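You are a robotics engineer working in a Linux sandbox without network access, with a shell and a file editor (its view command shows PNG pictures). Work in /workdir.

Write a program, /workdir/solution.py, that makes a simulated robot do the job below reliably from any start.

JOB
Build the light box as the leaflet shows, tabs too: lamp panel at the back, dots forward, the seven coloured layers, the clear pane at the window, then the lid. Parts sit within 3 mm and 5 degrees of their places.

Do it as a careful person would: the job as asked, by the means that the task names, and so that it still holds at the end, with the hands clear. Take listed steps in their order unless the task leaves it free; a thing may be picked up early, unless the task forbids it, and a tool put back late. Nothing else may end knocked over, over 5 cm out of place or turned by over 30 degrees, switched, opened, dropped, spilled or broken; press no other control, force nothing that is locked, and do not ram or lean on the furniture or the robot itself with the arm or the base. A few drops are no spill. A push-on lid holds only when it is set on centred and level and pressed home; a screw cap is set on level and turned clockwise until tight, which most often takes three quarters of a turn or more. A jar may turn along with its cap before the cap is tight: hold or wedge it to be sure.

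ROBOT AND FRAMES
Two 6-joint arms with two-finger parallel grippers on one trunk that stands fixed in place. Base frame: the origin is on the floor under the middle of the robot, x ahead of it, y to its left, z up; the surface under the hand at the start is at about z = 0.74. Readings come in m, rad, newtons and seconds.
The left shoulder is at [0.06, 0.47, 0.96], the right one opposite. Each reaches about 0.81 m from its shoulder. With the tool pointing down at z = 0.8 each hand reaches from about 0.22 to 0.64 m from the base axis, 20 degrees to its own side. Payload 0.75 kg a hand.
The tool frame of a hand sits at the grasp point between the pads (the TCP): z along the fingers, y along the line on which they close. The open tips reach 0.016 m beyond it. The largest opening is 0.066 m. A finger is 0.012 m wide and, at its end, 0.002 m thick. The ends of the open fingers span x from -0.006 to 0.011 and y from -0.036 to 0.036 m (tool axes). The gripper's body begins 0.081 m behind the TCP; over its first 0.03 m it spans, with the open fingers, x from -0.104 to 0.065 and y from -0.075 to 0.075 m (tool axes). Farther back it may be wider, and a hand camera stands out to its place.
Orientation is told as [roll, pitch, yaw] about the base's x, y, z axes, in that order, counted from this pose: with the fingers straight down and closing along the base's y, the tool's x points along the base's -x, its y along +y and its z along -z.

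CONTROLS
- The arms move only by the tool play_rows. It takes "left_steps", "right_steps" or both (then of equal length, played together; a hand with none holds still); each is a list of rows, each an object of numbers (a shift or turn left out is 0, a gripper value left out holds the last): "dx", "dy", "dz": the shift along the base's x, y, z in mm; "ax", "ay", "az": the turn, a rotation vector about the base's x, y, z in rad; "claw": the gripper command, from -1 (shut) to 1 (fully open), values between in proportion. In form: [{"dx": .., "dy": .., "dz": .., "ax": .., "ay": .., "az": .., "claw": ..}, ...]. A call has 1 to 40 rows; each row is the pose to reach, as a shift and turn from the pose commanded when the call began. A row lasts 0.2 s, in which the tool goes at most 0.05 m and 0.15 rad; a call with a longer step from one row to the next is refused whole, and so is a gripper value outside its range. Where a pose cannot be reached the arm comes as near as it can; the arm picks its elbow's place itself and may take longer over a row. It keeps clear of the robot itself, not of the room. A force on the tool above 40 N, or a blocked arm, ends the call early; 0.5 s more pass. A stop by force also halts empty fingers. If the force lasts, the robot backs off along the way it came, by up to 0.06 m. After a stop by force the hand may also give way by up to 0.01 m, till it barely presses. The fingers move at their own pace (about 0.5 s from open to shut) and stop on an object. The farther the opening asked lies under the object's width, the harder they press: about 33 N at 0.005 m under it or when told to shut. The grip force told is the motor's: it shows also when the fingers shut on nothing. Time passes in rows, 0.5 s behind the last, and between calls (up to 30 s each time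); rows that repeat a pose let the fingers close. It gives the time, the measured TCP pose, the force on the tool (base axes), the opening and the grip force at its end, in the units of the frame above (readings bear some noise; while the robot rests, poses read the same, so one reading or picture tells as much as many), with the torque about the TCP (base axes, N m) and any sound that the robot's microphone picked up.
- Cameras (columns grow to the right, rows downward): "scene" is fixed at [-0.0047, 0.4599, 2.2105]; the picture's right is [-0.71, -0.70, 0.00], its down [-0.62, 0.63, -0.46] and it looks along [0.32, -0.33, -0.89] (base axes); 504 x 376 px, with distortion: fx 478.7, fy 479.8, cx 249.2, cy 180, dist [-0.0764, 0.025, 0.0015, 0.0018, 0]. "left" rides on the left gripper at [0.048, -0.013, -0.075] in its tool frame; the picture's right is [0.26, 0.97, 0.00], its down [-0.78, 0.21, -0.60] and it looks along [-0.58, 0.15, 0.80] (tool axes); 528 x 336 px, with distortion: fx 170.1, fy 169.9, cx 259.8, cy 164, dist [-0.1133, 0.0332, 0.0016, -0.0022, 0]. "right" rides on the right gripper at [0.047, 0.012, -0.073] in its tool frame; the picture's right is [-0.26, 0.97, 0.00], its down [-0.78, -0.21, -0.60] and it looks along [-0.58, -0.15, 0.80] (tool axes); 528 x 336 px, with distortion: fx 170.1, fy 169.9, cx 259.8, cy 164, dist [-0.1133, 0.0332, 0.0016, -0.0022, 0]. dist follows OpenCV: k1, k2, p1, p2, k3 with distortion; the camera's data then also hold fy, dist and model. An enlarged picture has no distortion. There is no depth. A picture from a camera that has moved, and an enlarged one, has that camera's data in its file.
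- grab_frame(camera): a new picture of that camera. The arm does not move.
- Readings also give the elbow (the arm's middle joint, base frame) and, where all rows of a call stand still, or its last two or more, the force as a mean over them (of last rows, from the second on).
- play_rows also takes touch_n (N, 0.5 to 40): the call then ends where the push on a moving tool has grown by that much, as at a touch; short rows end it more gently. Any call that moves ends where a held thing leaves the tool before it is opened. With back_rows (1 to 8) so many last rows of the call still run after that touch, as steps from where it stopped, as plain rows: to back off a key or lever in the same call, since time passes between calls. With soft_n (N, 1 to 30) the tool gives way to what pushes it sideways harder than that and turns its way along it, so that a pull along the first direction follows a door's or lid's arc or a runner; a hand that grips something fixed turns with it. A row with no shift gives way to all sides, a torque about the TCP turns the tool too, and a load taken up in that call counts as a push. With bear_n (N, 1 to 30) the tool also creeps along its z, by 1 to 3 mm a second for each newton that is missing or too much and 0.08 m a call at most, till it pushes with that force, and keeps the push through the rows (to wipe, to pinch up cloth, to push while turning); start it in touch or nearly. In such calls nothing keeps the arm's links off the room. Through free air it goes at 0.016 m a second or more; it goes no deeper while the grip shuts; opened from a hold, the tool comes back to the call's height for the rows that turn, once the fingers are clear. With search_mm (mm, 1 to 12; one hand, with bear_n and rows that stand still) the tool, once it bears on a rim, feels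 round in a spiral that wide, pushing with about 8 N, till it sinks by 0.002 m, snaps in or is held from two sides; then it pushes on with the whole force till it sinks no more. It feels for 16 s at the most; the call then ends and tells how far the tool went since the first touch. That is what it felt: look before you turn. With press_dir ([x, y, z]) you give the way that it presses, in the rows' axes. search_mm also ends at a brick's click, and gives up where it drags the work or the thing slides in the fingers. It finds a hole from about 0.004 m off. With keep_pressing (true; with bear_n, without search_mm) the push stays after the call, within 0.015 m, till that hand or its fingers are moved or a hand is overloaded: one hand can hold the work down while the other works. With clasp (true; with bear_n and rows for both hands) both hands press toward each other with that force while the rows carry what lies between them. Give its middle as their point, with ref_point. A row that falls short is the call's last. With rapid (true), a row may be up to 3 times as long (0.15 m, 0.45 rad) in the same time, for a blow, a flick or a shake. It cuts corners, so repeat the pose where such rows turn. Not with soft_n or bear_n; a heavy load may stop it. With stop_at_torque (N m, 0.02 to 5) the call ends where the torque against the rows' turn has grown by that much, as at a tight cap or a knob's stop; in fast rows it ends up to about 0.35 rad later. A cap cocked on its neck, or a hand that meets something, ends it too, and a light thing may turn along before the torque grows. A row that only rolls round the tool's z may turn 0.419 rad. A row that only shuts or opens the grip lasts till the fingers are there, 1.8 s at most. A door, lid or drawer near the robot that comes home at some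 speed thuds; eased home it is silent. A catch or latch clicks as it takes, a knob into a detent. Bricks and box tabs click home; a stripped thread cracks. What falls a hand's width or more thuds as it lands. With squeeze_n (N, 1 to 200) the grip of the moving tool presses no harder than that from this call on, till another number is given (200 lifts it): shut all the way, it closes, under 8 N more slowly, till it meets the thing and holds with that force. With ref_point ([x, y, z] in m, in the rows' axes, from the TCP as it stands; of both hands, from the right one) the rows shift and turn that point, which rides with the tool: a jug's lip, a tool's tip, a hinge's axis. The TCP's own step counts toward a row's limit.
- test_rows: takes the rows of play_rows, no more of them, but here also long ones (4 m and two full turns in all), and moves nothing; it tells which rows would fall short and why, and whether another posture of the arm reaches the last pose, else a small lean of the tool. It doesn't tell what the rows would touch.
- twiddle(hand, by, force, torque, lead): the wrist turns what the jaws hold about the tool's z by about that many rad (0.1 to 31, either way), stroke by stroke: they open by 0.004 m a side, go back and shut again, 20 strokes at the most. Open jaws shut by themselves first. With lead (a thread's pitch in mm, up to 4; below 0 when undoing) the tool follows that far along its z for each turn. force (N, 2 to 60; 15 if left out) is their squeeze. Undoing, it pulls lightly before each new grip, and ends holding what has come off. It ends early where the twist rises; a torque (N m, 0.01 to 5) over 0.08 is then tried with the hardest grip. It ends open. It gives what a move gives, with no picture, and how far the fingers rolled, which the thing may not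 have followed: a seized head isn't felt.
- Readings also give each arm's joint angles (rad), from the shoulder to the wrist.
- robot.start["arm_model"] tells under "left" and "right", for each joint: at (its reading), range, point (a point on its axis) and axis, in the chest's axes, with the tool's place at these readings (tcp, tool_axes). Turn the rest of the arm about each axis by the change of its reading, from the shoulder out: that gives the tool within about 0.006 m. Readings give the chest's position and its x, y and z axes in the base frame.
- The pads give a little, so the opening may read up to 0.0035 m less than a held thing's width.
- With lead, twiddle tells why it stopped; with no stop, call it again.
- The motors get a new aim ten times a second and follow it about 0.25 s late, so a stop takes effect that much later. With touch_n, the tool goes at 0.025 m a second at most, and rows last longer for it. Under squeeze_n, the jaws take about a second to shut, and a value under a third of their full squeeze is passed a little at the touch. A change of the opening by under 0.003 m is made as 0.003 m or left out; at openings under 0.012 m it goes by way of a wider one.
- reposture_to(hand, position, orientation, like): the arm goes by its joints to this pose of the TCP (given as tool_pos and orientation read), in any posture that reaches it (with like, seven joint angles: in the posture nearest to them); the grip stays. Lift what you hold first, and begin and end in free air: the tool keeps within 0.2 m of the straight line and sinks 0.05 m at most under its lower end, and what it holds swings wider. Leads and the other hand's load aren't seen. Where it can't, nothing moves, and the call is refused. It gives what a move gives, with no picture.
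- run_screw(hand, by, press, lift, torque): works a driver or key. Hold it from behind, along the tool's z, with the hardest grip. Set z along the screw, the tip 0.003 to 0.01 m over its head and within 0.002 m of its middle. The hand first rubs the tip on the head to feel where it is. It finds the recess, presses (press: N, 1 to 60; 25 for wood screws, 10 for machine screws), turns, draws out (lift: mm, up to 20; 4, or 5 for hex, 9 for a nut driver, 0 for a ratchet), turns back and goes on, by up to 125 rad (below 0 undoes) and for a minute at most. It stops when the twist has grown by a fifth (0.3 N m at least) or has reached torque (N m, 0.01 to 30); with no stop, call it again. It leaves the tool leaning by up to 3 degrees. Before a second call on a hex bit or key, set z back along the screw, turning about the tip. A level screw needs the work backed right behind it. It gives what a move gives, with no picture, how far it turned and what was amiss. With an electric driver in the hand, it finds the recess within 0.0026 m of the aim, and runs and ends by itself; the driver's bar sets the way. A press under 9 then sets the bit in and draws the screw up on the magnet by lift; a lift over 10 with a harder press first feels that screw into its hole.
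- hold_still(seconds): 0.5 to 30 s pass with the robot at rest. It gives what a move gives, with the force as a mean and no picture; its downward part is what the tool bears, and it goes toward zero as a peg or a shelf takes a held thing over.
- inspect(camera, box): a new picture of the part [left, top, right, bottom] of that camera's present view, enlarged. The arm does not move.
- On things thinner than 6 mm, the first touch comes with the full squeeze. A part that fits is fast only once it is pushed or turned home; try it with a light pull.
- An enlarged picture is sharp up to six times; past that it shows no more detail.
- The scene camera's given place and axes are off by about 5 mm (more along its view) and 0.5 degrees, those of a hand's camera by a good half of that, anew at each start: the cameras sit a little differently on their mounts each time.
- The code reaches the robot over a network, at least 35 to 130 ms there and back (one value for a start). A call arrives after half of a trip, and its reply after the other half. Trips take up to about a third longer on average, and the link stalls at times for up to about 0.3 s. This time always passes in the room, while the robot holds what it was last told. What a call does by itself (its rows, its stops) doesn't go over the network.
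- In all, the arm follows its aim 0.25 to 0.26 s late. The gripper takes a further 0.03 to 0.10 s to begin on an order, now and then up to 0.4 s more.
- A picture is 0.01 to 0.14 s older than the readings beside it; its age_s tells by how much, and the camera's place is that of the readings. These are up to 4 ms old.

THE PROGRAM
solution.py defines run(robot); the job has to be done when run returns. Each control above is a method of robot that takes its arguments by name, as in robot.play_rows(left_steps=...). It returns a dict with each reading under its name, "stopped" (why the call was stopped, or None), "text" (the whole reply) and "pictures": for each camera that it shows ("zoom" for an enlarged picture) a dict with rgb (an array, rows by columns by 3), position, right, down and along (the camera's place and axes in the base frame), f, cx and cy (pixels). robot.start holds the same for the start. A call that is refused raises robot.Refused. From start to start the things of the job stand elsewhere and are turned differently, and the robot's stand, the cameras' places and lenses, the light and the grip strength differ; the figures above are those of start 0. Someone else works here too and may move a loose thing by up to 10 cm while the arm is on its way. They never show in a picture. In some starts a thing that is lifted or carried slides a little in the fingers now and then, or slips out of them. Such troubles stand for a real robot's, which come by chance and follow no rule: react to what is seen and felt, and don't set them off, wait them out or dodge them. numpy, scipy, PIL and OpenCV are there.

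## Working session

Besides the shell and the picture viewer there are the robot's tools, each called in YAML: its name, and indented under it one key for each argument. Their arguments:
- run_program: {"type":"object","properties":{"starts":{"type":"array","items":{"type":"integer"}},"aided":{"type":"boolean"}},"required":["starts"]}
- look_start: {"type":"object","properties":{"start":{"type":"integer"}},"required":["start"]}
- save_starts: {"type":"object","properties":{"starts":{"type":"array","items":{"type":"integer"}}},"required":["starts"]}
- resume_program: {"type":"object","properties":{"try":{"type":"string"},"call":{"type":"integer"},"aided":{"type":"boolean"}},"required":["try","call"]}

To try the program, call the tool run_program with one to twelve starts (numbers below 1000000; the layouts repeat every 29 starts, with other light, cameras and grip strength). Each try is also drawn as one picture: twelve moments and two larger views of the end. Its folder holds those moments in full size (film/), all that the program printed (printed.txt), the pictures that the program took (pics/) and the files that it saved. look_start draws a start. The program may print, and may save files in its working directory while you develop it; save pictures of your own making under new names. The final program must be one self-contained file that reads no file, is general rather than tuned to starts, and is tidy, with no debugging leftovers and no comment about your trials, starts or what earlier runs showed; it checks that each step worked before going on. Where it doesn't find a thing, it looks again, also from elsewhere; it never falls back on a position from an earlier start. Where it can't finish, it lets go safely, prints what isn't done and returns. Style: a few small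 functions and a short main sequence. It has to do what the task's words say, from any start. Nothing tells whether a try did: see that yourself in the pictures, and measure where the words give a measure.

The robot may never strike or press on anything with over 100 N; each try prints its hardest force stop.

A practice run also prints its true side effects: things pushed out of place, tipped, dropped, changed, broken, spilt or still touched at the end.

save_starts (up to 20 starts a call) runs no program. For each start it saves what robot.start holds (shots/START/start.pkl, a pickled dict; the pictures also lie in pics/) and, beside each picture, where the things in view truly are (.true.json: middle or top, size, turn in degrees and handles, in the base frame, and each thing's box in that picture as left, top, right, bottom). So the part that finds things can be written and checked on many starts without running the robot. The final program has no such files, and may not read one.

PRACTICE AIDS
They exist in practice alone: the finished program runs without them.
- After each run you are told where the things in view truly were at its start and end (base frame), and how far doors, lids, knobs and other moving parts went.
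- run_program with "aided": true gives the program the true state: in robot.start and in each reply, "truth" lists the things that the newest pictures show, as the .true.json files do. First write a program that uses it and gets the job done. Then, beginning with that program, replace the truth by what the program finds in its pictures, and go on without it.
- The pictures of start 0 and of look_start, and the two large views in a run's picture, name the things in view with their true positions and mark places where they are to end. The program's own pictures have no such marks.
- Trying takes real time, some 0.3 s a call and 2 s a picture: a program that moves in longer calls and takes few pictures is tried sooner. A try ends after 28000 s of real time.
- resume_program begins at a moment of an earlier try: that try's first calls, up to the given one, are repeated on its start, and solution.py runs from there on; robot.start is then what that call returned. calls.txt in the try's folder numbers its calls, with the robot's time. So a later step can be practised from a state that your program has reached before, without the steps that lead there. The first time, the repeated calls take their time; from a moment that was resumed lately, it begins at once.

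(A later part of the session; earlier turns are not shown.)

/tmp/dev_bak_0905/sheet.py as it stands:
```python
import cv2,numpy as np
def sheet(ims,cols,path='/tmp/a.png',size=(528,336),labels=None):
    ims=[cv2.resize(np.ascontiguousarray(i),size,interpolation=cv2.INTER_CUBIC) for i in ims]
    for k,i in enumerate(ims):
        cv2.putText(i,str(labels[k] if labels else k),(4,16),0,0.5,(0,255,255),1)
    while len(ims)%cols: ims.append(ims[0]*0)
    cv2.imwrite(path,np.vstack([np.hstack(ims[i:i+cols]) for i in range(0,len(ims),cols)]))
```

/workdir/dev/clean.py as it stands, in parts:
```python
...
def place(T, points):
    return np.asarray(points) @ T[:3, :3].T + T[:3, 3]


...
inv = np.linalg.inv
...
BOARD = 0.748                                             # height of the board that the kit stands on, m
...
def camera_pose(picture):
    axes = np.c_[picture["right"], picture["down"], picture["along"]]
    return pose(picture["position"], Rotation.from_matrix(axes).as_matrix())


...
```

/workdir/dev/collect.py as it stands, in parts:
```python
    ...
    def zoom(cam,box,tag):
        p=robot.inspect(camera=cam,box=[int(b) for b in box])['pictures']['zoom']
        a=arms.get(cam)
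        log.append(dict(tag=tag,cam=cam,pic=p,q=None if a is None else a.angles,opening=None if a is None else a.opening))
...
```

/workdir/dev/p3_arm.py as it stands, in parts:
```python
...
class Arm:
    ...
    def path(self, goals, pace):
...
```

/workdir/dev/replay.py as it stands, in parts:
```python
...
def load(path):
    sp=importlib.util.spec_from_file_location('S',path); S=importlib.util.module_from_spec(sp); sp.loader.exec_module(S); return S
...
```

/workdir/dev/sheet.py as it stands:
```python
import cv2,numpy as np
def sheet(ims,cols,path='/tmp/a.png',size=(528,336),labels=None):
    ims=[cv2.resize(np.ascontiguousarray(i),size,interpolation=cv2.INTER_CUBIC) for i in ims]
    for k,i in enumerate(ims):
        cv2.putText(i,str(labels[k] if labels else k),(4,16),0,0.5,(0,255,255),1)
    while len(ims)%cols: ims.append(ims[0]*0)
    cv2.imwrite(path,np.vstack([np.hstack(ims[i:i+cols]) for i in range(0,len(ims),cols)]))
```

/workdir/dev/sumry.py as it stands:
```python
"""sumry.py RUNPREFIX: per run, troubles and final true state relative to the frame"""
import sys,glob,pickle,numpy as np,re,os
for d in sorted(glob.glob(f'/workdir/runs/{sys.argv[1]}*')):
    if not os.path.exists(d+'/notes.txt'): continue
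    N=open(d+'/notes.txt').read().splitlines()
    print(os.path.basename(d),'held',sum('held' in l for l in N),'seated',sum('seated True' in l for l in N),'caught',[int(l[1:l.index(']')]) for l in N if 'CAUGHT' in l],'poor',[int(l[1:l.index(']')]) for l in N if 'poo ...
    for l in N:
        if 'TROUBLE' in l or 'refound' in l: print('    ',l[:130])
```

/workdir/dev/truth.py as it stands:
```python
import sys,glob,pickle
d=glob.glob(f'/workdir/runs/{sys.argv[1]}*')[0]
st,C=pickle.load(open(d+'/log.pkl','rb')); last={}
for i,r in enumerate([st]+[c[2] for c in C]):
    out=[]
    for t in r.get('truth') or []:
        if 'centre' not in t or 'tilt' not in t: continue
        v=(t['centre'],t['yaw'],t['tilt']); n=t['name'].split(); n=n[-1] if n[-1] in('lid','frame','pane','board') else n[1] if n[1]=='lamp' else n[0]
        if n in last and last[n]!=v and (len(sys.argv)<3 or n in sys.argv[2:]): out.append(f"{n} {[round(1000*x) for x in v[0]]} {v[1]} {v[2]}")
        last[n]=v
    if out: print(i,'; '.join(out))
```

run_program:
  starts: [29,30,31,32,33,34,35,36,37,39,41,42]
  aided: true

```text
start 29: the program ran to its end; ended at 456 s after 302 calls; force stops 0; side effects: none; picture: runs/019_start29/film.png
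truly, at the start (base frame, m): clear pane middle [0.432, -0.175, 0.801], turned -90.0 degrees; purple landscape layer middle [0.492, 0.235, 0.801], turned -90.0 degrees; blue landscape layer middle [0.465, -0.175, 0.801], turned -90.0 degrees; teal landscape layer middle [0.452, 0.235, 0.801], turned -90.0 degrees; green landscape layer middle [0.502, -0.175, 0.801], turned -90.0 degrees; yellow landscape layer middle [0.572, 0.235, 0.801], turned -90.0 degrees; orange landscape layer middle [0.532, 0.235, 0.801], turned -90.0 degrees; pink landscape layer middle [0.537, -0.175, 0.801], turned -90.0 degrees; white lamp panel middle [0.612, 0.235, 0.801], turned -90.0 degrees; wooden light box lid middle [0.66, -0.15, 0.776], turned 75.0 degrees; white light box frame middle [0.495, 0.03, 0.794], turned -90.0 degrees; slate project board middle [0.565, 0.03, 0.755], turned -90.0 degrees; teal box right lid wing middle [0.501, 1.005, 0.741], turned to 0.0 degrees (shut 90.0, open 0.0); teal box lid flap middle [0.6, 0.914, 0.741], turned to 0.0 degrees (shut 90.0, open 0.0)
truly, at the end (base frame, m): clear pane middle [0.451, 0.03, 0.809], turned -90.0 degrees; purple landscape layer middle [0.462, 0.03, 0.809], turned -90.0 degrees; teal landscape layer middle [0.484, 0.03, 0.809], turned -90.0 degrees; orange landscape layer middle [0.517, 0.03, 0.809], turned -90.0 degrees; wooden light box lid middle [0.495, 0.031, 0.861], turned 90.0 degrees
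truly, parts that move: teal box right lid wing turns from 90 (shut) to 0 (open) degrees: 0 at the start, 0 to 0 on the way, 0 at the end; teal box lid flap turns from 90 (shut) to 0 (open) degrees: 0 at the start, 0 to 0 on the way, 0 at the end
cpu 48 t 455.9 calls 302 pics 125

start 30: the program ran to its end; ended at 436 s after 300 calls; force stops 0; side effects: none; picture: runs/019_start30/film.png
truly, at the start (base frame, m): clear pane middle [0.432, -0.175, 0.801], turned -90.0 degrees; purple landscape layer middle [0.492, 0.235, 0.801], turned -90.0 degrees; blue landscape layer middle [0.465, -0.175, 0.801], turned -90.0 degrees; teal landscape layer middle [0.452, 0.235, 0.801], turned -90.0 degrees; green landscape layer middle [0.502, -0.175, 0.801], turned -90.0 degrees; yellow landscape layer middle [0.572, 0.235, 0.801], turned -90.0 degrees; orange landscape layer middle [0.532, 0.235, 0.801], turned -90.0 degrees; pink landscape layer middle [0.537, -0.175, 0.801], turned -90.0 degrees; white lamp panel middle [0.612, 0.235, 0.801], turned -90.0 degrees; wooden light box lid middle [0.635, -0.175, 0.776], turned -90.0 degrees; white light box frame middle [0.495, 0.03, 0.794], turned -90.0 degrees; slate project board middle [0.565, 0.03, 0.755], turned -90.0 degrees
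truly, at the end (base frame, m): clear pane middle [0.45, 0.03, 0.809], turned -90.0 degrees; purple landscape layer middle [0.461, 0.029, 0.809], turned -90.0 degrees; teal landscape layer middle [0.484, 0.029, 0.809], turned -90.0 degrees; wooden light box lid middle [0.494, 0.03, 0.861], turned -90.0 degrees
cpu 47 t 435.7 calls 300 pics 123

start 31: the program ran to its end; ended at 6 s after 6 calls; force stops 0; side effects: none; picture: runs/019_start31/film.png
truly, at the start (base frame, m): clear pane middle [0.432, -0.275, 0.801], turned -90.0 degrees; purple landscape layer middle [0.492, 0.135, 0.801], turned -90.0 degrees; blue landscape layer middle [0.465, -0.275, 0.801], turned -90.0 degrees; teal landscape layer middle [0.452, 0.135, 0.801], turned -90.0 degrees; green landscape layer middle [0.502, -0.275, 0.801], turned -90.0 degrees; yellow landscape layer middle [0.572, 0.135, 0.801], turned -90.0 degrees; orange landscape layer middle [0.532, 0.135, 0.801], turned -90.0 degrees; pink landscape layer middle [0.537, -0.275, 0.801], turned -90.0 degrees; white lamp panel middle [0.612, 0.135, 0.801], turned -90.0 degrees; wooden light box lid middle [0.662, -0.195, 0.776], turned -99.0 degrees; white light box frame middle [0.495, -0.07, 0.794], turned -90.0 degrees; slate project board middle [0.565, -0.07, 0.755], turned -90.0 degrees; teal box lid flap middle [0.6, 0.814, 0.741], turned to 0.0 degrees (shut 90.0, open 0.0); teal box right lid wing middle [0.501, 0.905, 0.741], turned to 0.0 degrees (shut 90.0, open 0.0)
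truly, at the end (base frame, m): clear pane middle [0.432, -0.275, 0.801], turned -90.0 degrees; purple landscape layer middle [0.492, 0.135, 0.801], turned -90.0 degrees; blue landscape layer middle [0.465, -0.275, 0.801], turned -90.0 degrees; teal landscape layer middle [0.452, 0.135, 0.801], turned -90.0 degrees; green landscape layer middle [0.502, -0.275, 0.801], turned -90.0 degrees; yellow landscape layer middle [0.572, 0.135, 0.801], turned -90.0 degrees; orange landscape layer middle [0.532, 0.135, 0.801], turned -90.0 degrees; pink landscape layer middle [0.537, -0.275, 0.801], turned -90.0 degrees; white lamp panel middle [0.612, 0.135, 0.801], turned -90.0 degrees; wooden light box lid middle [0.662, -0.195, 0.776], turned -99.0 degrees
truly, parts that move: teal box lid flap turns from 90 (shut) to 0 (open) degrees: 0 at the start, 0 to 0 on the way, 0 at the end; teal box right lid wing turns from 90 (shut) to 0 (open) degrees: 0 at the start, 0 to 0 on the way, 0 at the end
File "solution.py", line 943, in run
find_frame(cell)
File "solution.py", line 611, in find_frame
raise Trouble("the frame is not to be seen")
<run_path>.Trouble: the frame is not to be seen
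cpu 1 t 4.8 calls 6 pics 4

start 32: the program ran to its end; ended at 504 s after 342 calls; force stops 1, the hardest at 40 N; side effects: none; picture: runs/019_start32/film.png
truly, at the start (base frame, m): clear pane middle [0.432, -0.175, 0.801], turned -90.0 degrees; purple landscape layer middle [0.492, 0.235, 0.801], turned -90.0 degrees; blue landscape layer middle [0.465, -0.175, 0.801], turned -90.0 degrees; teal landscape layer middle [0.452, 0.235, 0.801], turned -90.0 degrees; green landscape layer middle [0.502, -0.175, 0.801], turned -90.0 degrees; yellow landscape layer middle [0.572, 0.235, 0.801], turned -90.0 degrees; orange landscape layer middle [0.532, 0.235, 0.801], turned -90.0 degrees; pink landscape layer middle [0.537, -0.175, 0.801], turned -90.0 degrees; white lamp panel middle [0.612, 0.235, 0.801], turned -90.0 degrees; wooden light box lid middle [0.668, -0.072, 0.776], turned -18.0 degrees; white light box frame middle [0.495, 0.03, 0.794], turned -90.0 degrees; slate project board middle [0.565, 0.03, 0.755], turned -90.0 degrees
truly, at the end (base frame, m): clear pane middle [0.438, 0.031, 0.809], turned -88.0 degrees; purple landscape layer middle [0.448, 0.032, 0.809], turned -88.0 degrees; blue landscape layer middle [0.459, 0.032, 0.809], turned -88.0 degrees; teal landscape layer middle [0.47, 0.033, 0.809], turned -88.0 degrees; green landscape layer middle [0.481, 0.033, 0.809], turned -88.0 degrees; yellow landscape layer middle [0.492, 0.033, 0.809], turned -88.0 degrees; orange landscape layer middle [0.503, 0.034, 0.809], turned -88.0 degrees; pink landscape layer middle [0.514, 0.035, 0.809], turned -88.0 degrees; white lamp panel middle [0.525, 0.035, 0.809], turned -88.0 degrees; wooden light box lid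 middle [0.481, 0.033, 0.861], turned -87.0 degrees
19 STOPPED stopped in row 5 (left hand): the held thing left the tool; the commanded pose is now the measured one
lamp panel: the left arm was stopped: stopped in row 5 (left hand): the held thing left the tool; the commanded pose is now the measured one
34 STOPPED stopped in row 3 (left hand): the force on the tool passed its limit at 40 N (the readings are from after the stop); the commanded pose is now the measured one
lamp panel: the left arm was stopped: stopped in row 3 (left hand): the force on the tool passed its limit at 40 N (the readings are from after the stop); the commanded pose is now the measured one
cpu 52 t 503.9 calls 342 pics 139

start 33: the program ran to its end; ended at 547 s after 383 calls; force stops 0; side effects: none; picture: runs/019_start33/film.png
truly, at the start (base frame, m): clear pane middle [0.432, -0.175, 0.801], turned -90.0 degrees; purple landscape layer middle [0.492, 0.235, 0.801], turned -90.0 degrees; blue landscape layer middle [0.465, -0.175, 0.801], turned -90.0 degrees; teal landscape layer middle [0.452, 0.235, 0.801], turned -90.0 degrees; green landscape layer middle [0.502, -0.175, 0.801], turned -90.0 degrees; yellow landscape layer middle [0.572, 0.235, 0.801], turned -90.0 degrees; orange landscape layer middle [0.532, 0.235, 0.801], turned -90.0 degrees; pink landscape layer middle [0.537, -0.175, 0.801], turned -90.0 degrees; white lamp panel middle [0.612, 0.235, 0.801], turned -90.0 degrees; wooden light box lid middle [0.672, -0.085, 0.776], turned -175.0 degrees; white light box frame middle [0.495, 0.03, 0.794], turned -90.0 degrees; slate project board middle [0.565, 0.03, 0.755], turned -90.0 degrees; teal box lid flap middle [0.6, 0.914, 0.741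], turned to 0.0 degrees (shut 90.0, open 0.0)
truly, at the end (base frame, m): clear pane middle [0.451, 0.03, 0.809], turned -90.0 degrees; purple landscape layer middle [0.462, 0.03, 0.809], turned -90.0 degrees; teal landscape layer middle [0.484, 0.03, 0.809], turned -90.0 degrees; orange landscape layer middle [0.517, 0.03, 0.809], turned -90.0 degrees; wooden light box lid middle [0.495, 0.03, 0.861], turned 89.0 degrees
truly, parts that move: teal box lid flap turns from 90 (shut) to 0 (open) degrees: 0 at the start, 0 to 0 on the way, 0 at the end
cpu 62 t 547.0 calls 383 pics 169

start 34: the program ran to its end; ended at 481 s after 324 calls; force stops 0; side effects: none; picture: runs/019_start34/film.png
truly, at the start (base frame, m): clear pane middle [0.432, -0.175, 0.801], turned -90.0 degrees; purple landscape layer middle [0.492, 0.235, 0.801], turned -90.0 degrees; blue landscape layer middle [0.465, -0.175, 0.801], turned -90.0 degrees; teal landscape layer middle [0.452, 0.235, 0.801], turned -90.0 degrees; green landscape layer middle [0.502, -0.175, 0.801], turned -90.0 degrees; yellow landscape layer middle [0.572, 0.235, 0.801], turned -90.0 degrees; orange landscape layer middle [0.532, 0.235, 0.801], turned -90.0 degrees; pink landscape layer middle [0.537, -0.175, 0.801], turned -90.0 degrees; white lamp panel middle [0.612, 0.235, 0.801], turned -90.0 degrees; wooden light box lid middle [0.665, -0.102, 0.776], turned 34.0 degrees; white light box frame middle [0.495, 0.03, 0.794], turned -90.0 degrees; slate project board middle [0.565, 0.03, 0.755], turned -90.0 degrees; teal box lid flap middle [0.6, 0.914, 0.741], turned to 0.0 degrees (shut 90.0, open 0.0)
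truly, at the end (base frame, m): clear pane middle [0.45, 0.029, 0.809], turned -90.0 degrees; purple landscape layer middle [0.461, 0.029, 0.809], turned -90.0 degrees; teal landscape layer middle [0.483, 0.029, 0.809], turned -90.0 degrees; wooden light box lid middle [0.494, 0.028, 0.861], turned 89.0 degrees
truly, parts that move: teal box lid flap turns from 90 (shut) to 0 (open) degrees: 0 at the start, 0 to 0 on the way, 0 at the end
cpu 51 t 480.7 calls 324 pics 137

start 35: the program ran to its end; ended at 458 s after 304 calls; force stops 0; side effects: none; picture: runs/019_start35/film.png
truly, at the start (base frame, m): clear pane middle [0.432, -0.175, 0.801], turned -90.0 degrees; purple landscape layer middle [0.492, 0.235, 0.801], turned -90.0 degrees; blue landscape layer middle [0.465, -0.175, 0.801], turned -90.0 degrees; teal landscape layer middle [0.452, 0.235, 0.801], turned -90.0 degrees; green landscape layer middle [0.502, -0.175, 0.801], turned -90.0 degrees; yellow landscape layer middle [0.572, 0.235, 0.801], turned -90.0 degrees; orange landscape layer middle [0.532, 0.235, 0.801], turned -90.0 degrees; pink landscape layer middle [0.537, -0.175, 0.801], turned -90.0 degrees; white lamp panel middle [0.612, 0.235, 0.801], turned -90.0 degrees; wooden light box lid middle [0.649, -0.174, 0.776], turned 28.0 degrees; white light box frame middle [0.495, 0.03, 0.794], turned -90.0 degrees; slate project board middle [0.565, 0.03, 0.755], turned -90.0 degrees
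truly, at the end (base frame, m): clear pane middle [0.451, 0.03, 0.809], turned -90.0 degrees; purple landscape layer middle [0.462, 0.03, 0.809], turned -90.0 degrees; blue landscape layer middle [0.473, 0.03, 0.809], turned -90.0 degrees; teal landscape layer middle [0.484, 0.03, 0.809], turned -90.0 degrees; green landscape layer middle [0.495, 0.03, 0.809], turned -90.0 degrees; yellow landscape layer middle [0.506, 0.03, 0.809], turned -90.0 degrees; orange landscape layer middle [0.517, 0.03, 0.809], turned -90.0 degrees; white lamp panel middle [0.539, 0.03, 0.809], turned -90.0 degrees; wooden light box lid middle [0.496, 0.029, 0.861], turned 90.0 degrees
cpu 47 t 457.9 calls 304 pics 124

start 36: the program ran to its end; ended at 438 s after 300 calls; force stops 0; side effects: none; picture: runs/019_start36/film.png
truly, at the start (base frame, m): clear pane middle [0.432, -0.175, 0.801], turned -90.0 degrees; purple landscape layer middle [0.492, 0.235, 0.801], turned -90.0 degrees; blue landscape layer middle [0.465, -0.175, 0.801], turned -90.0 degrees; teal landscape layer middle [0.452, 0.235, 0.801], turned -90.0 degrees; green landscape layer middle [0.502, -0.175, 0.801], turned -90.0 degrees; yellow landscape layer middle [0.572, 0.235, 0.801], turned -90.0 degrees; orange landscape layer middle [0.532, 0.235, 0.801], turned -90.0 degrees; pink landscape layer middle [0.537, -0.175, 0.801], turned -90.0 degrees; white lamp panel middle [0.612, 0.235, 0.801], turned -90.0 degrees; wooden light box lid middle [0.657, -0.121, 0.776], turned -178.0 degrees; white light box frame middle [0.495, 0.03, 0.794], turned -90.0 degrees; slate project board middle [0.565, 0.03, 0.755], turned -90.0 degrees; teal box lid flap middle [0.6, 0.914, 0.741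], turned to 0.0 degrees (shut 90.0, open 0.0)
truly, at the end (base frame, m): clear pane middle [0.451, 0.03, 0.809], turned -90.0 degrees; purple landscape layer middle [0.462, 0.03, 0.809], turned -90.0 degrees; teal landscape layer middle [0.484, 0.03, 0.809], turned -90.0 degrees; orange landscape layer middle [0.517, 0.03, 0.809], turned -90.0 degrees; wooden light box lid middle [0.494, 0.029, 0.861], turned -90.0 degrees
truly, parts that move: teal box lid flap turns from 90 (shut) to 0 (open) degrees: 0 at the start, 0 to 0 on the way, 0 at the end
cpu 47 t 438.2 calls 300 pics 123

start 37: the program ran to its end; ended at 542 s after 395 calls; force stops 0; side effects: none; picture: runs/019_start37/film.png
truly, at the start (base frame, m): clear pane middle [0.432, -0.175, 0.801], turned -90.0 degrees; purple landscape layer middle [0.492, 0.235, 0.801], turned -90.0 degrees; blue landscape layer middle [0.465, -0.175, 0.801], turned -90.0 degrees; teal landscape layer middle [0.452, 0.235, 0.801], turned -90.0 degrees; green landscape layer middle [0.502, -0.175, 0.801], turned -90.0 degrees; yellow landscape layer middle [0.572, 0.235, 0.801], turned -90.0 degrees; orange landscape layer middle [0.532, 0.235, 0.801], turned -90.0 degrees; pink landscape layer middle [0.537, -0.175, 0.801], turned -90.0 degrees; white lamp panel middle [0.612, 0.235, 0.801], turned -90.0 degrees; wooden light box lid middle [0.659, -0.172, 0.776], turned -102.0 degrees; white light box frame middle [0.495, 0.03, 0.794], turned -90.0 degrees; slate project board middle [0.565, 0.03, 0.755], turned -90.0 degrees
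truly, at the end (base frame, m): clear pane middle [0.45, 0.029, 0.809], turned -90.0 degrees; purple landscape layer middle [0.461, 0.029, 0.809], turned -90.0 degrees; blue landscape layer middle [0.473, 0.029, 0.809], turned -90.0 degrees; teal landscape layer middle [0.483, 0.03, 0.809], turned -90.0 degrees; green landscape layer middle [0.495, 0.03, 0.809], turned -90.0 degrees; yellow landscape layer middle [0.506, 0.03, 0.809], turned -90.0 degrees; orange landscape layer middle [0.517, 0.03, 0.809], turned -90.0 degrees; white lamp panel middle [0.539, 0.03, 0.809], turned -90.0 degrees; wooden light box lid middle [0.494, 0.03, 0.861], turned -90.0 degrees
lid: the lid does not go in
cpu 65 t 542.1 calls 395 pics 175

start 39: the program ran to its end; ended at 437 s after 296 calls; force stops 0; side effects: none; picture: runs/019_start39/film.png
truly, at the start (base frame, m): clear pane middle [0.432, -0.175, 0.801], turned -90.0 degrees; purple landscape layer middle [0.492, 0.235, 0.801], turned -90.0 degrees; blue landscape layer middle [0.465, -0.175, 0.801], turned -90.0 degrees; teal landscape layer middle [0.452, 0.235, 0.801], turned -90.0 degrees; green landscape layer middle [0.502, -0.175, 0.801], turned -90.0 degrees; yellow landscape layer middle [0.572, 0.235, 0.801], turned -90.0 degrees; orange landscape layer middle [0.532, 0.235, 0.801], turned -90.0 degrees; pink landscape layer middle [0.537, -0.175, 0.801], turned -90.0 degrees; white lamp panel middle [0.612, 0.235, 0.801], turned -90.0 degrees; wooden light box lid middle [0.663, -0.155, 0.776], turned -144.0 degrees; white light box frame middle [0.495, 0.03, 0.794], turned -90.0 degrees; teal box lid flap middle [0.6, 0.914, 0.741], turned to 0.0 degrees (shut 90.0, open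 0.0); slate project board middle [0.565, 0.03, 0.755], turned -90.0 degrees
truly, at the end (base frame, m): clear pane middle [0.451, 0.03, 0.809], turned -90.0 degrees; purple landscape layer middle [0.461, 0.029, 0.809], turned -90.0 degrees; teal landscape layer middle [0.484, 0.03, 0.809], turned -90.0 degrees; yellow landscape layer middle [0.506, 0.03, 0.809], turned -90.0 degrees; orange landscape layer middle [0.517, 0.03, 0.809], turned -90.0 degrees; wooden light box lid middle [0.494, 0.03, 0.861], turned -90.0 degrees
truly, parts that move: teal box lid flap turns from 90 (shut) to 0 (open) degrees: 0 at the start, 0 to 0 on the way, 0 at the end
cpu 46 t 436.7 calls 296 pics 121

start 41: the program ran to its end; ended at 442 s after 292 calls; force stops 0; side effects: none; picture: runs/019_start41/film.png
truly, at the start (base frame, m): clear pane middle [0.432, -0.175, 0.801], turned -90.0 degrees; purple landscape layer middle [0.492, 0.235, 0.801], turned -90.0 degrees; blue landscape layer middle [0.465, -0.175, 0.801], turned -90.0 degrees; teal landscape layer middle [0.452, 0.235, 0.801], turned -90.0 degrees; green landscape layer middle [0.502, -0.175, 0.801], turned -90.0 degrees; yellow landscape layer middle [0.572, 0.235, 0.801], turned -90.0 degrees; orange landscape layer middle [0.532, 0.235, 0.801], turned -90.0 degrees; pink landscape layer middle [0.537, -0.175, 0.801], turned -90.0 degrees; white lamp panel middle [0.612, 0.235, 0.801], turned -90.0 degrees; wooden light box lid middle [0.633, -0.085, 0.776], turned 88.0 degrees; white light box frame middle [0.495, 0.03, 0.794], turned -90.0 degrees; slate project board middle [0.565, 0.03, 0.755], turned -90.0 degrees; teal box lid flap middle [0.6, 0.914, 0.741],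 turned to 0.0 degrees (shut 90.0, open 0.0)
truly, at the end (base frame, m): clear pane middle [0.451, 0.03, 0.809], turned -90.0 degrees; purple landscape layer middle [0.462, 0.03, 0.809], turned -90.0 degrees; teal landscape layer middle [0.483, 0.03, 0.809], turned -90.0 degrees; wooden light box lid middle [0.494, 0.03, 0.861], turned 90.0 degrees
truly, parts that move: teal box lid flap turns from 90 (shut) to 0 (open) degrees: 0 at the start, 0 to 0 on the way, 0 at the end
cpu 45 t 442.1 calls 292 pics 118

start 42: the program ran to its end; ended at 453 s after 320 calls; force stops 0; side effects: none; picture: runs/019_start42/film.png
truly, at the start (base frame, m): clear pane middle [0.432, -0.175, 0.801], turned -90.0 degrees; purple landscape layer middle [0.492, 0.235, 0.801], turned -90.0 degrees; blue landscape layer middle [0.465, -0.175, 0.801], turned -90.0 degrees; teal landscape layer middle [0.452, 0.235, 0.801], turned -90.0 degrees; green landscape layer middle [0.502, -0.175, 0.801], turned -90.0 degrees; yellow landscape layer middle [0.572, 0.235, 0.801], turned -90.0 degrees; orange landscape layer middle [0.532, 0.235, 0.801], turned -90.0 degrees; pink landscape layer middle [0.537, -0.175, 0.801], turned -90.0 degrees; white lamp panel middle [0.612, 0.235, 0.801], turned -90.0 degrees; wooden light box lid middle [0.658, -0.136, 0.776], turned 101.0 degrees; white light box frame middle [0.495, 0.03, 0.794], turned -90.0 degrees; slate project board middle [0.565, 0.03, 0.755], turned -90.0 degrees
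truly, at the end (base frame, m): clear pane middle [0.451, 0.03, 0.809], turned -90.0 degrees; purple landscape layer middle [0.462, 0.029, 0.809], turned -90.0 degrees; teal landscape layer middle [0.484, 0.029, 0.809], turned -90.0 degrees; orange landscape layer middle [0.517, 0.03, 0.809], turned -90.0 degrees; wooden light box lid middle [0.496, 0.029, 0.861], turned 90.0 degrees
cpu 52 t 452.5 calls 320 pics 137
```

```bash
cd /workdir; python dev/sumry.py 019; python dev/bias.py 019; cat runs/019_start31/notes.txt; python dev/truth.py 019_start32 | head -14; head -14 runs/019_start32/notes.txt; python dev/replay.py 019_start31 5 6 | tail -3; ls -la /tmp/a.png
```

```text
019_start29 held 40 seated 10 caught [] poor []
019_start30 held 40 seated 10 caught [286] poor []
019_start31 held 0 seated 0 caught [] poor []
019_start32 held 45 seated 10 caught [] poor [122]
     [19] TROUBLE the left arm was stopped: stopped in row 5 (left hand): the held thing left the tool; the commanded pose is now the m
     [25] refound [609.3 308.  748. ] 0.53 0.84
     [34] TROUBLE the left arm was stopped: stopped in row 3 (left hand): the force on the tool passed its limit at 40 N (the readings 
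019_start33 held 66 seated 10 caught [30, 71, 353, 363] poor []
019_start34 held 50 seated 10 caught [304] poor []
019_start35 held 43 seated 10 caught [282, 288] poor []
019_start36 held 40 seated 10 caught [] poor []
019_start37 held 76 seated 10 caught [187, 196, 338, 346] poor []
     [356] TROUBLE the lid does not go in
019_start39 held 38 seated 10 caught [] poor []
019_start41 held 37 seated 10 caught [] poor []
019_start42 held 46 seated 10 caught [] poor []
019_start29 3 [ 0.44 -0.63 -0.7 ] [0.21 0.38 0.54]
019_start30 5 [ 0.44 -1.16 -0.85] [0.41 0.21 0.45]
019_start32 8 [-0.03  0.4  -0.33] [0.38 0.93 0.55]
019_start33 16 [ 0.39 -0.33 -0.49] [0.28 0.46 0.43]
019_start34 11 [ 0.24  0.18 -0.62] [0.52 1.46 0.54]
019_start35 10 [ 0.57 -0.8  -0.84] [0.35 0.71 0.49]
019_start36 5 [ 0.04 -0.28 -0.48] [0.38 0.33 0.29]
019_start37 25 [ 0.76 -0.19 -1.09] [0.43 1.21 0.4 ]
019_start39 3 [ 0.41 -0.21 -0.7 ] [0.16 0.29 0.43]
019_start41 4 [ 0.61 -0.27 -0.48] [0.19 0.32 0.31]
019_start42 3 [ 0.25  0.3  -0.7 ] [0.25 0.35 0.49]
left 107 [ 0.12 -0.1  -0.51] [0.43 0.38 0.42]
right 93 [ 0.02 -0.36 -0.29] [0.42 0.42 0.36]
[6] frame [315.7 216.9 748. ] [2.7] 0.05
17 pane [430, -175, 801] -90.0 0; teal [450, 235, 801] -90.0 0; green [500, -175, 801] -90.0 0; lamp [612, 235, 801] -90.0 3
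18 lamp [614, 235, 831] -90.0 3
19 lamp [607, 307, 801] -89.0 3
32 pane [436, -175, 801] -90.0 3; purple [491, 235, 801] -90.0 0; blue [467, -175, 801] -90.0 0; teal [452, 235, 801] -90.0 0; green [502, -175, 801] -90.0 0; yellow [573, 235, 801] -90.0 3; orange [530, 235, 801] -90.0 0; pink [536, -175, 801] -90.0 0; lamp [606, 307, 802] -87.0 3
33 pane [437, -175, 801] -90.0 0; blue [471, -175, 801] -90.0 0; teal [453, 235, 802] -90.0 0; green [504, -175, 802] -90.0 0; yellow [571, 236, 801] -90.0 3; orange [530, 236, 801] -90.0 0; pink [538, -174, 801] -90.0 0; lamp [603, 306, 804] -85.0 3; lid [667, -71, 776] -18.0 0; board [563, 31, 755] -90.0 0; frame [493, 30, 794] -90.0 0
34 pane [431, -175, 801] -89.0 0; purple [481, 236, 801] -89.0 4; blue [466, -174, 801] -89.0 0; teal [445, 236, 801] -89.0 0; green [500, -174, 801] -89.0 0; yellow [563, 237, 801] -89.0 0; orange [521, 236, 801] -89.0 4; pink [535, -173, 801] -89.0 0; lamp [600, 307, 806] -86.0 5; lid [665, -69, 776] -17.0 0; board [560, 32, 755] -89.0 0; frame [491, 31, 794] -89.0 0
35 pane [429, -175, 801] -89.0 0; purple [479, 236, 801] -89.0 4; blue [464, -174, 801] -89.0 0; teal [443, 235, 801] -89.0 0; green [499, -174, 801] -89.0 0; orange [519, 236, 801] -89.0 4; pink [534, -173, 801] -89.0 0; lamp [601, 308, 962] -88.0 5
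36 lamp [264, 491, 941] 28.0 37
37 lamp [264, 492, 941] 28.0 37
40 lamp [264, 492, 940] 28.0 37
41 teal [445, 235, 801] -89.0 4; lamp [549, 45, 919] -85.0 9
42 lamp [549, 45, 920] -85.0 9
44 lamp [535, 36, 915] -88.0 1
45 lamp [534, 31, 904] -89.0 1
[6] frame [493.   30.8 748. ] [-4.5] 0.87
[12] rack [-34.1  27.9  69.6 -25.6 -22.8   6.4] 0.84 0.8
[14] rack [ 5.6 22.6 19.4 -1.4 -5.5  0.4] 0.84 0.91
[16] rack [ 1.3 -1.2 -1.4 -1.3  2.7 -1.3] 0.88 0.86
[19] STOPPED stopped in row 5 (left hand): the held thing left the tool; the commanded pose is now the measured one
[19] TROUBLE the left arm was stopped: stopped in row 5 (left hand): the held thing left the tool; the commanded pose is now the measured one
[24] frame [492.9  30.8 748. ] [-4.5] 0.89
[25] refound [609.3 308.  748. ] 0.53 0.84
[27] rack [-27.8  44.5  81.9 -24.2 -19.1  80.4] 0.92 0.95
[29] rack [ -6.3  18.2  18.    7.   -1.9 -12.6] 0.91 0.9
[31] rack [-6.1 -0.5 -1.7 -3.2  3.1 -4. ] 0.94 0.97
[34] STOPPED stopped in row 3 (left hand): the force on the tool passed its limit at 40 N (the readings are from after the stop); the commanded pose is now the measured one
[34] TROUBLE the left arm was stopped: stopped in row 3 (left hand): the force on the tool passed its limit at 40 N (the readings are from after the stop); the commanded pose is now the measured one
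[39] frame [488.5  31.8 748. ] [8.6] 0.87
raise Trouble("the frame is not to be seen")
S.Trouble: the frame is not to be seen
cpu 2 t 4.8 calls 6 pics 4
-rw-r--r-- 1 agent agent 322631 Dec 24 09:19 /tmp/a.png
```

View /tmp/a.png

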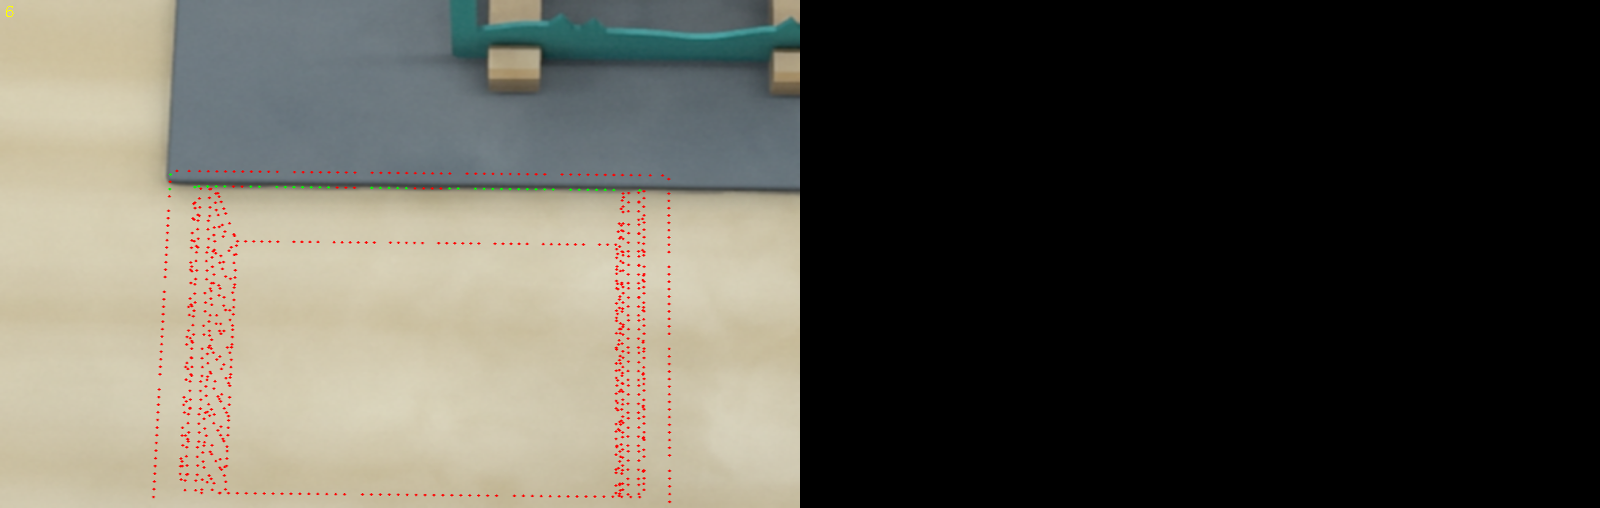

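```bash
cd /workdir; ls runs/019_start31/pics; cat /tmp/t3.py; grep -h "rack" runs/01[789]*/notes.txt | sed 's/.*rack \[//; s/\].*//' | awk '{ if ($2<8 && $2>-8 && $3<9) print }' | python -c "
import sys,numpy as np
A=np.loadtxt(sys.stdin); np.set_printoptions(precision=1,suppress=True); print(len(A),A.mean(0),A.std(0),np.percentile(np.abs(A),[80,95,100],axis=0))"
```

```text
000_left.json
000_left.png
000_right.json
000_right.png
000_scene.json
000_scene.png
002_zoom.json
002_zoom.png
004_zoom.json
004_zoom.png
005_zoom.json
005_zoom.png
007_zoom.json
007_zoom.png
import sys,glob,pickle; sys.path[:0]=['/workdir/dev']
from clean import *; from replay import Replay; from sheet import sheet; from dbg import ov
import clean
np.set_printoptions(precision=0,suppress=True,linewidth=170)
sets=[]
for f in sorted(glob.glob('/workdir/runs/008_*/log.pkl'))+['/workdir/runs/007_start2/log.pkl']:
    st,L=pickle.load(open(f,'rb')); sets.append((f[14:-8],st,[e['pic'] for e in L[1:4]]))
for d in sys.argv[1:]:
    d=glob.glob(f'/workdir/runs/{d}*')[0]; R=Replay(d); P=[]
    for n,k,_ in R.calls[:12]:
        r=getattr(R,n)(**k)
        if k.get('camera')=='scene': P.append(r['pictures']['zoom'])
    sets.append((d[14:],R.start,P[1:4]))
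ims=[]
for name,st,P in sets:
    tr={t['name']:t for t in st['truth']}
    def tp(key): t=[v for k,v in tr.items() if all(w in k for w in key.split())][0]; return np.r_[t['centre'][:2],BOARD]
    cam=Thing('scene',local=camera_pose(P[0])); V=[View(p,cam) for p in P]
    fr=frame_model(); fr.local=F0=pose(tp('frame'))
    locate(V[:1],[fr],fr,doubt([15,15,0],[0,0,3])); refine(V[:1],[fr],{fr:doubt([15,15,0],[0,0,3]),cam:doubt([5,5,9],.5)})
    M=fr.local@inv(F0); out=[]
    found=[]
    for c in [card_model(*c) for c in LEAFLET]:
        r=sorted([(spot(v,c,[0],[fr],fits=lambda p:c.colour!='white' or in_row(p,found)),np.linalg.norm(c.local[:3,3]-place(M,tp(c.name)))*1000,c.local) for v in V[1:]],key=lambda a:-a[0]); c.local=r[0][2]; found.append(c)
        out.append(f"{c.name[:3]} {r[0][0]:.2f}/{r[1][0]:.2f} e{r[0][1]:.0f}")
    print(name,' '.join(out)); ims.append(np.uint8(V[2].rgb.clip(0,255)[:,:,::-1]))
sheet(ims,4,size=(480,358))
203 [-0.8 -0.3 -1.  -1.4  0.7 -0.4] [2.4 1.2 1.3 3.7 5.5 4.7] [[ 3.3  1.5  2.1  4.8  6.   5.8]
 [ 4.8  2.4  3.1  7.9  9.8  9. ]
 [ 8.9  3.5  4.8 11.9 34.3 16.9]]
```

save_starts:
  starts: [58,59,60,61,62,63,64,65,66,68,70,71,76,87,88,89,90,91,92,93]

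```text
shots/58: start.pkl, pics/000_scene.true.json, pics/000_right.true.json, pics/000_left.true.json
shots/59: start.pkl, pics/000_scene.true.json, pics/000_right.true.json, pics/000_left.true.json
shots/60: start.pkl, pics/000_scene.true.json, pics/000_right.true.json, pics/000_left.true.json
shots/61: start.pkl, pics/000_scene.true.json, pics/000_right.true.json, pics/000_left.true.json
shots/62: start.pkl, pics/000_scene.true.json, pics/000_right.true.json, pics/000_left.true.json
shots/63: start.pkl, pics/000_scene.true.json, pics/000_right.true.json, pics/000_left.true.json
shots/64: start.pkl, pics/000_scene.true.json, pics/000_right.true.json, pics/000_left.true.json
shots/65: start.pkl, pics/000_scene.true.json, pics/000_right.true.json, pics/000_left.true.json
shots/66: start.pkl, pics/000_scene.true.json, pics/000_right.true.json, pics/000_left.true.json
shots/68: start.pkl, pics/000_scene.true.json, pics/000_right.true.json, pics/000_left.true.json
shots/70: start.pkl, pics/000_scene.true.json, pics/000_right.true.json, pics/000_left.true.json
shots/71: start.pkl, pics/000_scene.true.json, pics/000_right.true.json, pics/000_left.true.json
shots/76: start.pkl, pics/000_scene.true.json, pics/000_right.true.json, pics/000_left.true.json
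shots/87: start.pkl, pics/000_scene.true.json, pics/000_right.true.json, pics/000_left.true.json
shots/88: start.pkl, pics/000_scene.true.json, pics/000_right.true.json, pics/000_left.true.json
shots/89: start.pkl, pics/000_scene.true.json, pics/000_right.true.json, pics/000_left.true.json
shots/90: start.pkl, pics/000_scene.true.json, pics/000_right.true.json, pics/000_left.true.json
shots/91: start.pkl, pics/000_scene.true.json, pics/000_right.true.json, pics/000_left.true.json
shots/92: start.pkl, pics/000_scene.true.json, pics/000_right.true.json, pics/000_left.true.json
shots/93: start.pkl, pics/000_scene.true.json, pics/000_right.true.json, pics/000_left.true.json
```

```bash
cd /workdir; cat > /tmp/t7.py <<'EOF'
import sys,glob,pickle,cv2,numpy as np; sys.path[:0]=['/workdir/dev']
from sheet import sheet
ims=[];lab=[]
for d in sorted(glob.glob('/workdir/runs/019*')):
    f=sorted(glob.glob(d+'/pics/*zoom.png'))[2]; ims.append(cv2.imread(f)); lab.append(d[18:])
sheet(ims,4,size=(400,300),labels=lab)
EOF
python /tmp/t7.py; ls -la /tmp/a.png
```

```text
-rw-r--r-- 1 agent agent 2483304 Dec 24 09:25 /tmp/a.png
```

View /tmp/a.png

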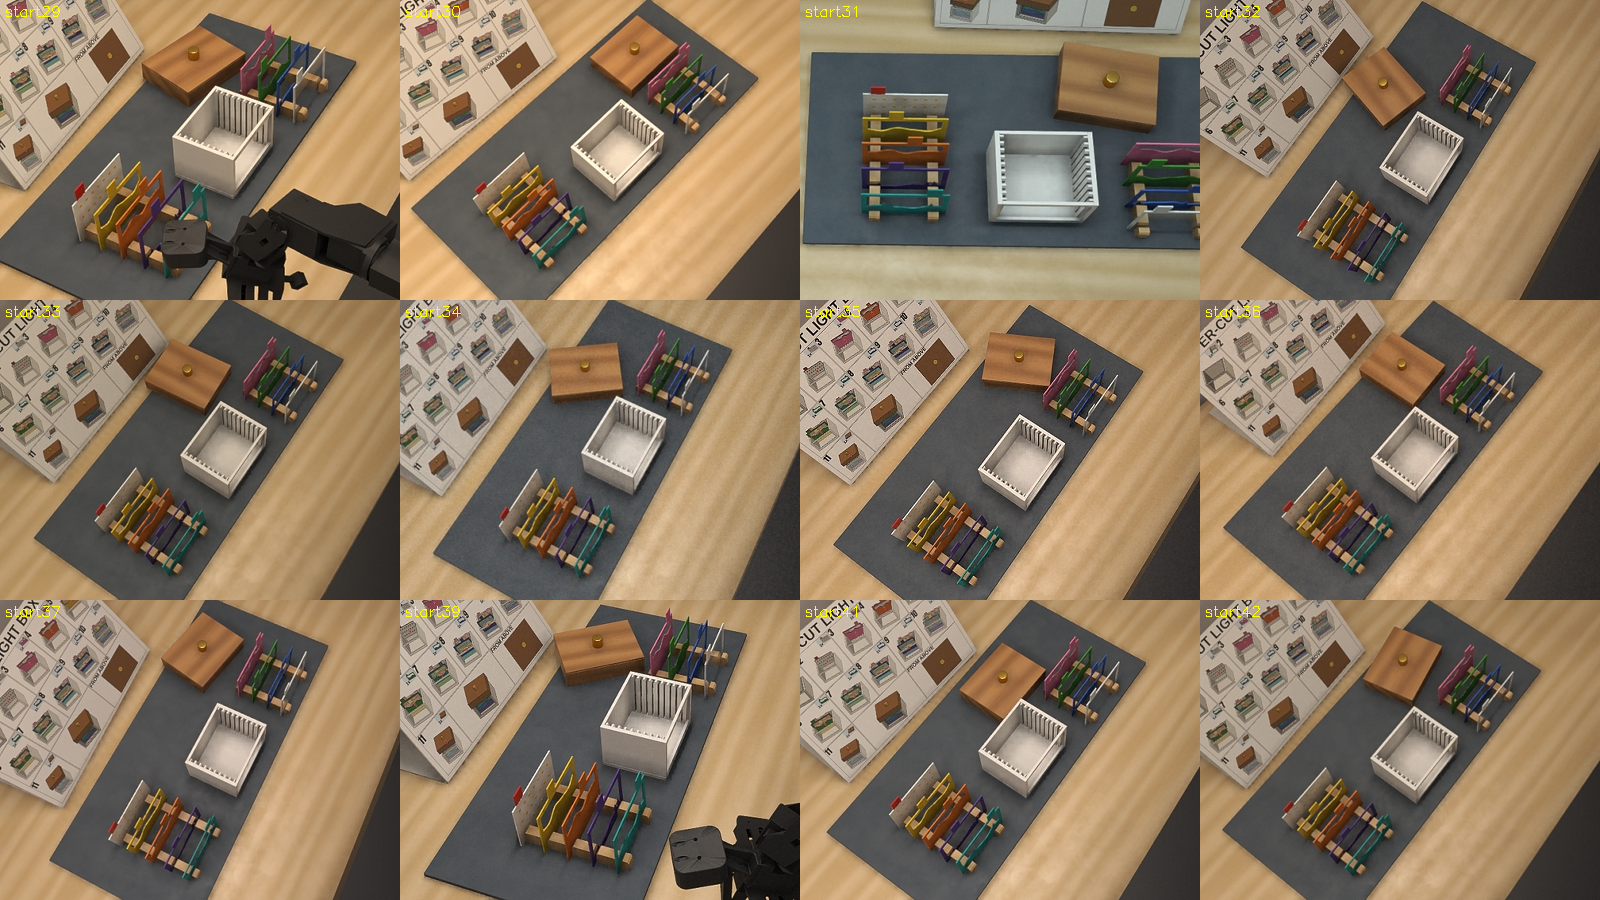

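```bash
cd /workdir; cat > /tmp/t8.py <<'EOF'
import sys,glob,pickle,cv2,json,numpy as np; sys.path[:0]=['/workdir/dev']
from clean import *
np.set_printoptions(precision=2,suppress=True,linewidth=170)
def starts():
    for d in sorted(glob.glob('/workdir/shots/*/start.pkl'),key=lambda f:int(f.split('/')[3])):
        st=pickle.load(open(d,'rb')); tr=json.load(open(d[:-9]+'pics/000_scene.true.json'))
        yield d.split('/')[3],st,tr
    for d in sorted(glob.glob('/workdir/runs/019*/log.pkl')):
        st,C=pickle.load(open(d,'rb')); yield d.split('start')[1][:2],st,st['truth']
if __name__=='__main__':
  for n,st,tr in starts():
    p=st['pictures']['scene']; T=camera_pose(p)
    if isinstance(tr,dict): tr=tr.get('things') or list(tr.values())[0]
    fy=[t for t in tr if 'frame' in t['name']][0]['centre'][1]
    def col(P):
        s=place(inv(T),np.array(P)); px=cv2.projectPoints(s,np.zeros(3),np.zeros(3),np.array([[p['f'],0,p['cx']],[0,p['fy'],p['cy']],[0,0,1]]),np.array(p['dist']))[0][:,0]
        c=np.array([p['rgb'][int(y+.5),int(x+.5)] for x,y in px],float); c=np.median(c,0); return np.r_[np.log(c[[0,2]]/c[1]),c[1]]
    board=col([(x,fy+y,BOARD) for x in np.linspace(.66,.71,5) for y in np.linspace(.02,.33,9)])
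    white=col([(.495+x,fy+y,BOARD+.05) for x in np.linspace(-.03,.03,5) for y in np.linspace(-.04,.04,5)])
    print(n,T[:3,3],int(p['f']),board,white)
EOF
python /tmp/t8.py
```

```text
0 [-0.    0.46  2.21] 478 [-0.02 -0.01 87.  ] [  0.06  -0.07 197.  ]
1 [0.32 0.19 1.81] 425 [-0.09  0.03 85.  ] [  0.01  -0.05 182.  ]
2 [0.24 0.43 1.89] 478 [-0.01 -0.01 72.  ] [  0.07  -0.1  161.  ]
3 [0.28 0.19 1.89] 469 [ 0.05 -0.01 81.  ] [  0.11  -0.11 169.  ]
4 [0.21 0.26 1.87] 478 [ 0.   -0.03 81.  ] [  0.07  -0.11 180.  ]
5 [0.24 0.41 1.89] 478 [-0.03  0.02 81.  ] [  0.06  -0.07 170.  ]
6 [ 0.31 -0.17  1.78] 361 [-0.01 -0.03 71.  ] [  0.06  -0.1  158.  ]
7 [0.14 0.41 1.84] 478 [-0.02  0.04 83.  ] [  0.06  -0.05 172.  ]
8 [0.2  0.31 2.09] 478 [ 0.   -0.03 71.  ] [  0.09  -0.11 163.  ]
9 [0.24 0.39 1.92] 478 [-0.01  0.01 74.  ] [  0.07  -0.06 156.  ]
10 [0.08 0.23 1.9 ] 394 [-0.05  0.01 81.  ] [  0.03  -0.08 177.  ]
11 [ 0.16 -0.19  2.11] 478 [-0.05  0.02 81.  ] [  0.03  -0.05 182.  ]
12 [0.38 0.53 1.62] 452 [-0.09  0.01 85.  ] [  0.01  -0.07 193.  ]
13 [ 0.33 -0.46  1.66] 360 [-0.06  0.04 83.  ] [ 0.03 -0.09 67.  ]
14 [0.3  0.17 1.76] 455 [ 0.04 -0.08 76.  ] [  0.11  -0.16 158.  ]
15 [0.02 0.27 2.24] 478 [ 0.01  0.01 69.  ] [  0.09  -0.08 150.  ]
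16 [ 0.14 -0.34  1.74] 442 [ 0.   -0.01 77.  ] [ 0.08 -0.09 71.  ]
17 [0.3  0.24 1.75] 438 [-0.01 -0.02 86.  ] [  0.06  -0.1  199.  ]
18 [0.21 0.07 1.89] 478 [ 0.   -0.04 72.  ] [  0.08  -0.12 159.  ]
19 [ 0.1  -0.31  1.75] 445 [-0.02  0.02 65.  ] [ 0.07 -0.05 57.  ]
58 [ 0.23 -0.04  1.9 ] 417 [-0.04  0.03 72.  ] [  0.04  -0.07 166.  ]
59 [0.06 0.33 2.24] 478 [ 0.03 -0.03 71.  ] [  0.09  -0.13 159.  ]
60 [0.07 1.26 1.61] 478 [ 0.05 -0.05 40.  ] [ 0.11 -0.04 27.  ]
61 [ 0.29 -0.24  1.71] 377 [ 0.04 -0.03 80.  ] [  0.1   -0.11 176.  ]
62 [0.28 0.5  1.86] 478 [ 0.05 -0.1  73.  ] [  0.13  -0.17 158.  ]
63 [0.3  0.23 1.92] 478 [ 0.01 -0.03 78.  ] [  0.08  -0.12 163.  ]
64 [0.35 0.28 1.77] 440 [-0.04  0.02 83.  ] [  0.02  -0.08 161.  ]
65 [0.34 0.25 1.75] 445 [-0.01  0.03 78.  ] [  0.07  -0.05 163.  ]
66 [0.36 0.04 1.8 ] 411 [ 0.03 -0.03 74.  ] [  0.1   -0.11 167.  ]
68 [0.27 0.41 1.95] 478 [-0.03 -0.01 76.  ] [  0.06  -0.09 169.  ]
70 [0.24 0.5  1.84] 478 [ 0.   -0.03 75.  ] [  0.07  -0.11 179.  ]
71 [0.23 0.5  1.89] 478 [-0.04 -0.02 85.  ] [  0.07  -0.09 183.  ]
76 [ 0.25 -0.15  1.85] 381 [ 0.   -0.03 75.  ] [  0.08  -0.1  164.  ]
87 [0.16 0.26 1.92] 478 [-0.09  0.04 71.  ] [  0.01  -0.05 140.  ]
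88 [ 0.31 -0.52  1.63] 476 [-0.06  0.02 86.  ] [  0.03  -0.05 174.  ]
89 [0.29 0.15 1.94] 478 [-0.01 -0.01 79.  ] [  0.08  -0.1  181.  ]
90 [0.15 0.38 1.85] 478 [ 0.01 -0.01 82.  ] [  0.07  -0.11 187.  ]
91 [0.28 0.22 1.89] 478 [-0.01  0.01 85.  ] [  0.07  -0.08 188.  ]
92 [ 0.07 -0.44  1.54] 478 [ 0.13 -0.26 44.  ] [ 0.12 -0.26 48.  ]
93 [0.25 0.14 1.95] 478 [ 0.  0. 72.] [  0.07  -0.09 157.  ]
29 [-0.08  1.04  1.91] 478 [ 0.02 -0.04 91.  ] [  0.09  -0.13 171.  ]
30 [0.14 0.4  1.88] 478 [ 0.03 -0.06 89.  ] [  0.12  -0.14 195.  ]
31 [0.11 0.18 1.89] 350 [-0.14  0.08 76.  ] [ -0.05  -0.03 153.  ]
32 [0.32 0.23 1.74] 432 [-0.01  0.   76.  ] [  0.07  -0.09 171.  ]
33 [0.22 0.38 1.87] 478 [-0.01 -0.03 75.  ] [  0.08  -0.11 159.  ]
34 [0.23 0.49 1.87] 478 [-0.03  0.02 81.  ] [  0.05  -0.06 182.  ]
35 [0.29 0.27 1.76] 437 [ 0.    0.01 84.  ] [  0.08  -0.09 139.  ]
36 [0.2  0.31 1.88] 478 [ 0.02 -0.01 81.  ] [  0.1  -0.1 184. ]
37 [0.33 0.3  1.75] 438 [ 0.  0. 85.] [  0.08  -0.08 173.  ]
39 [0.19 0.87 1.7 ] 478 [-0.03  0.03 78.  ] [  0.09  -0.08 137.  ]
41 [0.18 0.42 1.85] 478 [ 0.    0.01 81.  ] [  0.07  -0.08 172.  ]
42 [0.21 0.35 1.91] 478 [ 0.  0. 76.] [  0.08  -0.09 175.  ]
```

```bash
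cd /workdir; python - <<'EOF'
import sys,cv2; sys.path[:0]=['/workdir/dev']
from sheet import sheet
ns=[60,92,88,13,16,19]
sheet([cv2.imread(f'/workdir/shots/{n}/pics/000_scene.png') for n in ns],3,size=(504,376),labels=ns)
EOF
ls -la /tmp/a.png
```

```text
-rw-r--r-- 1 agent agent 1717416 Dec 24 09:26 /tmp/a.png
```

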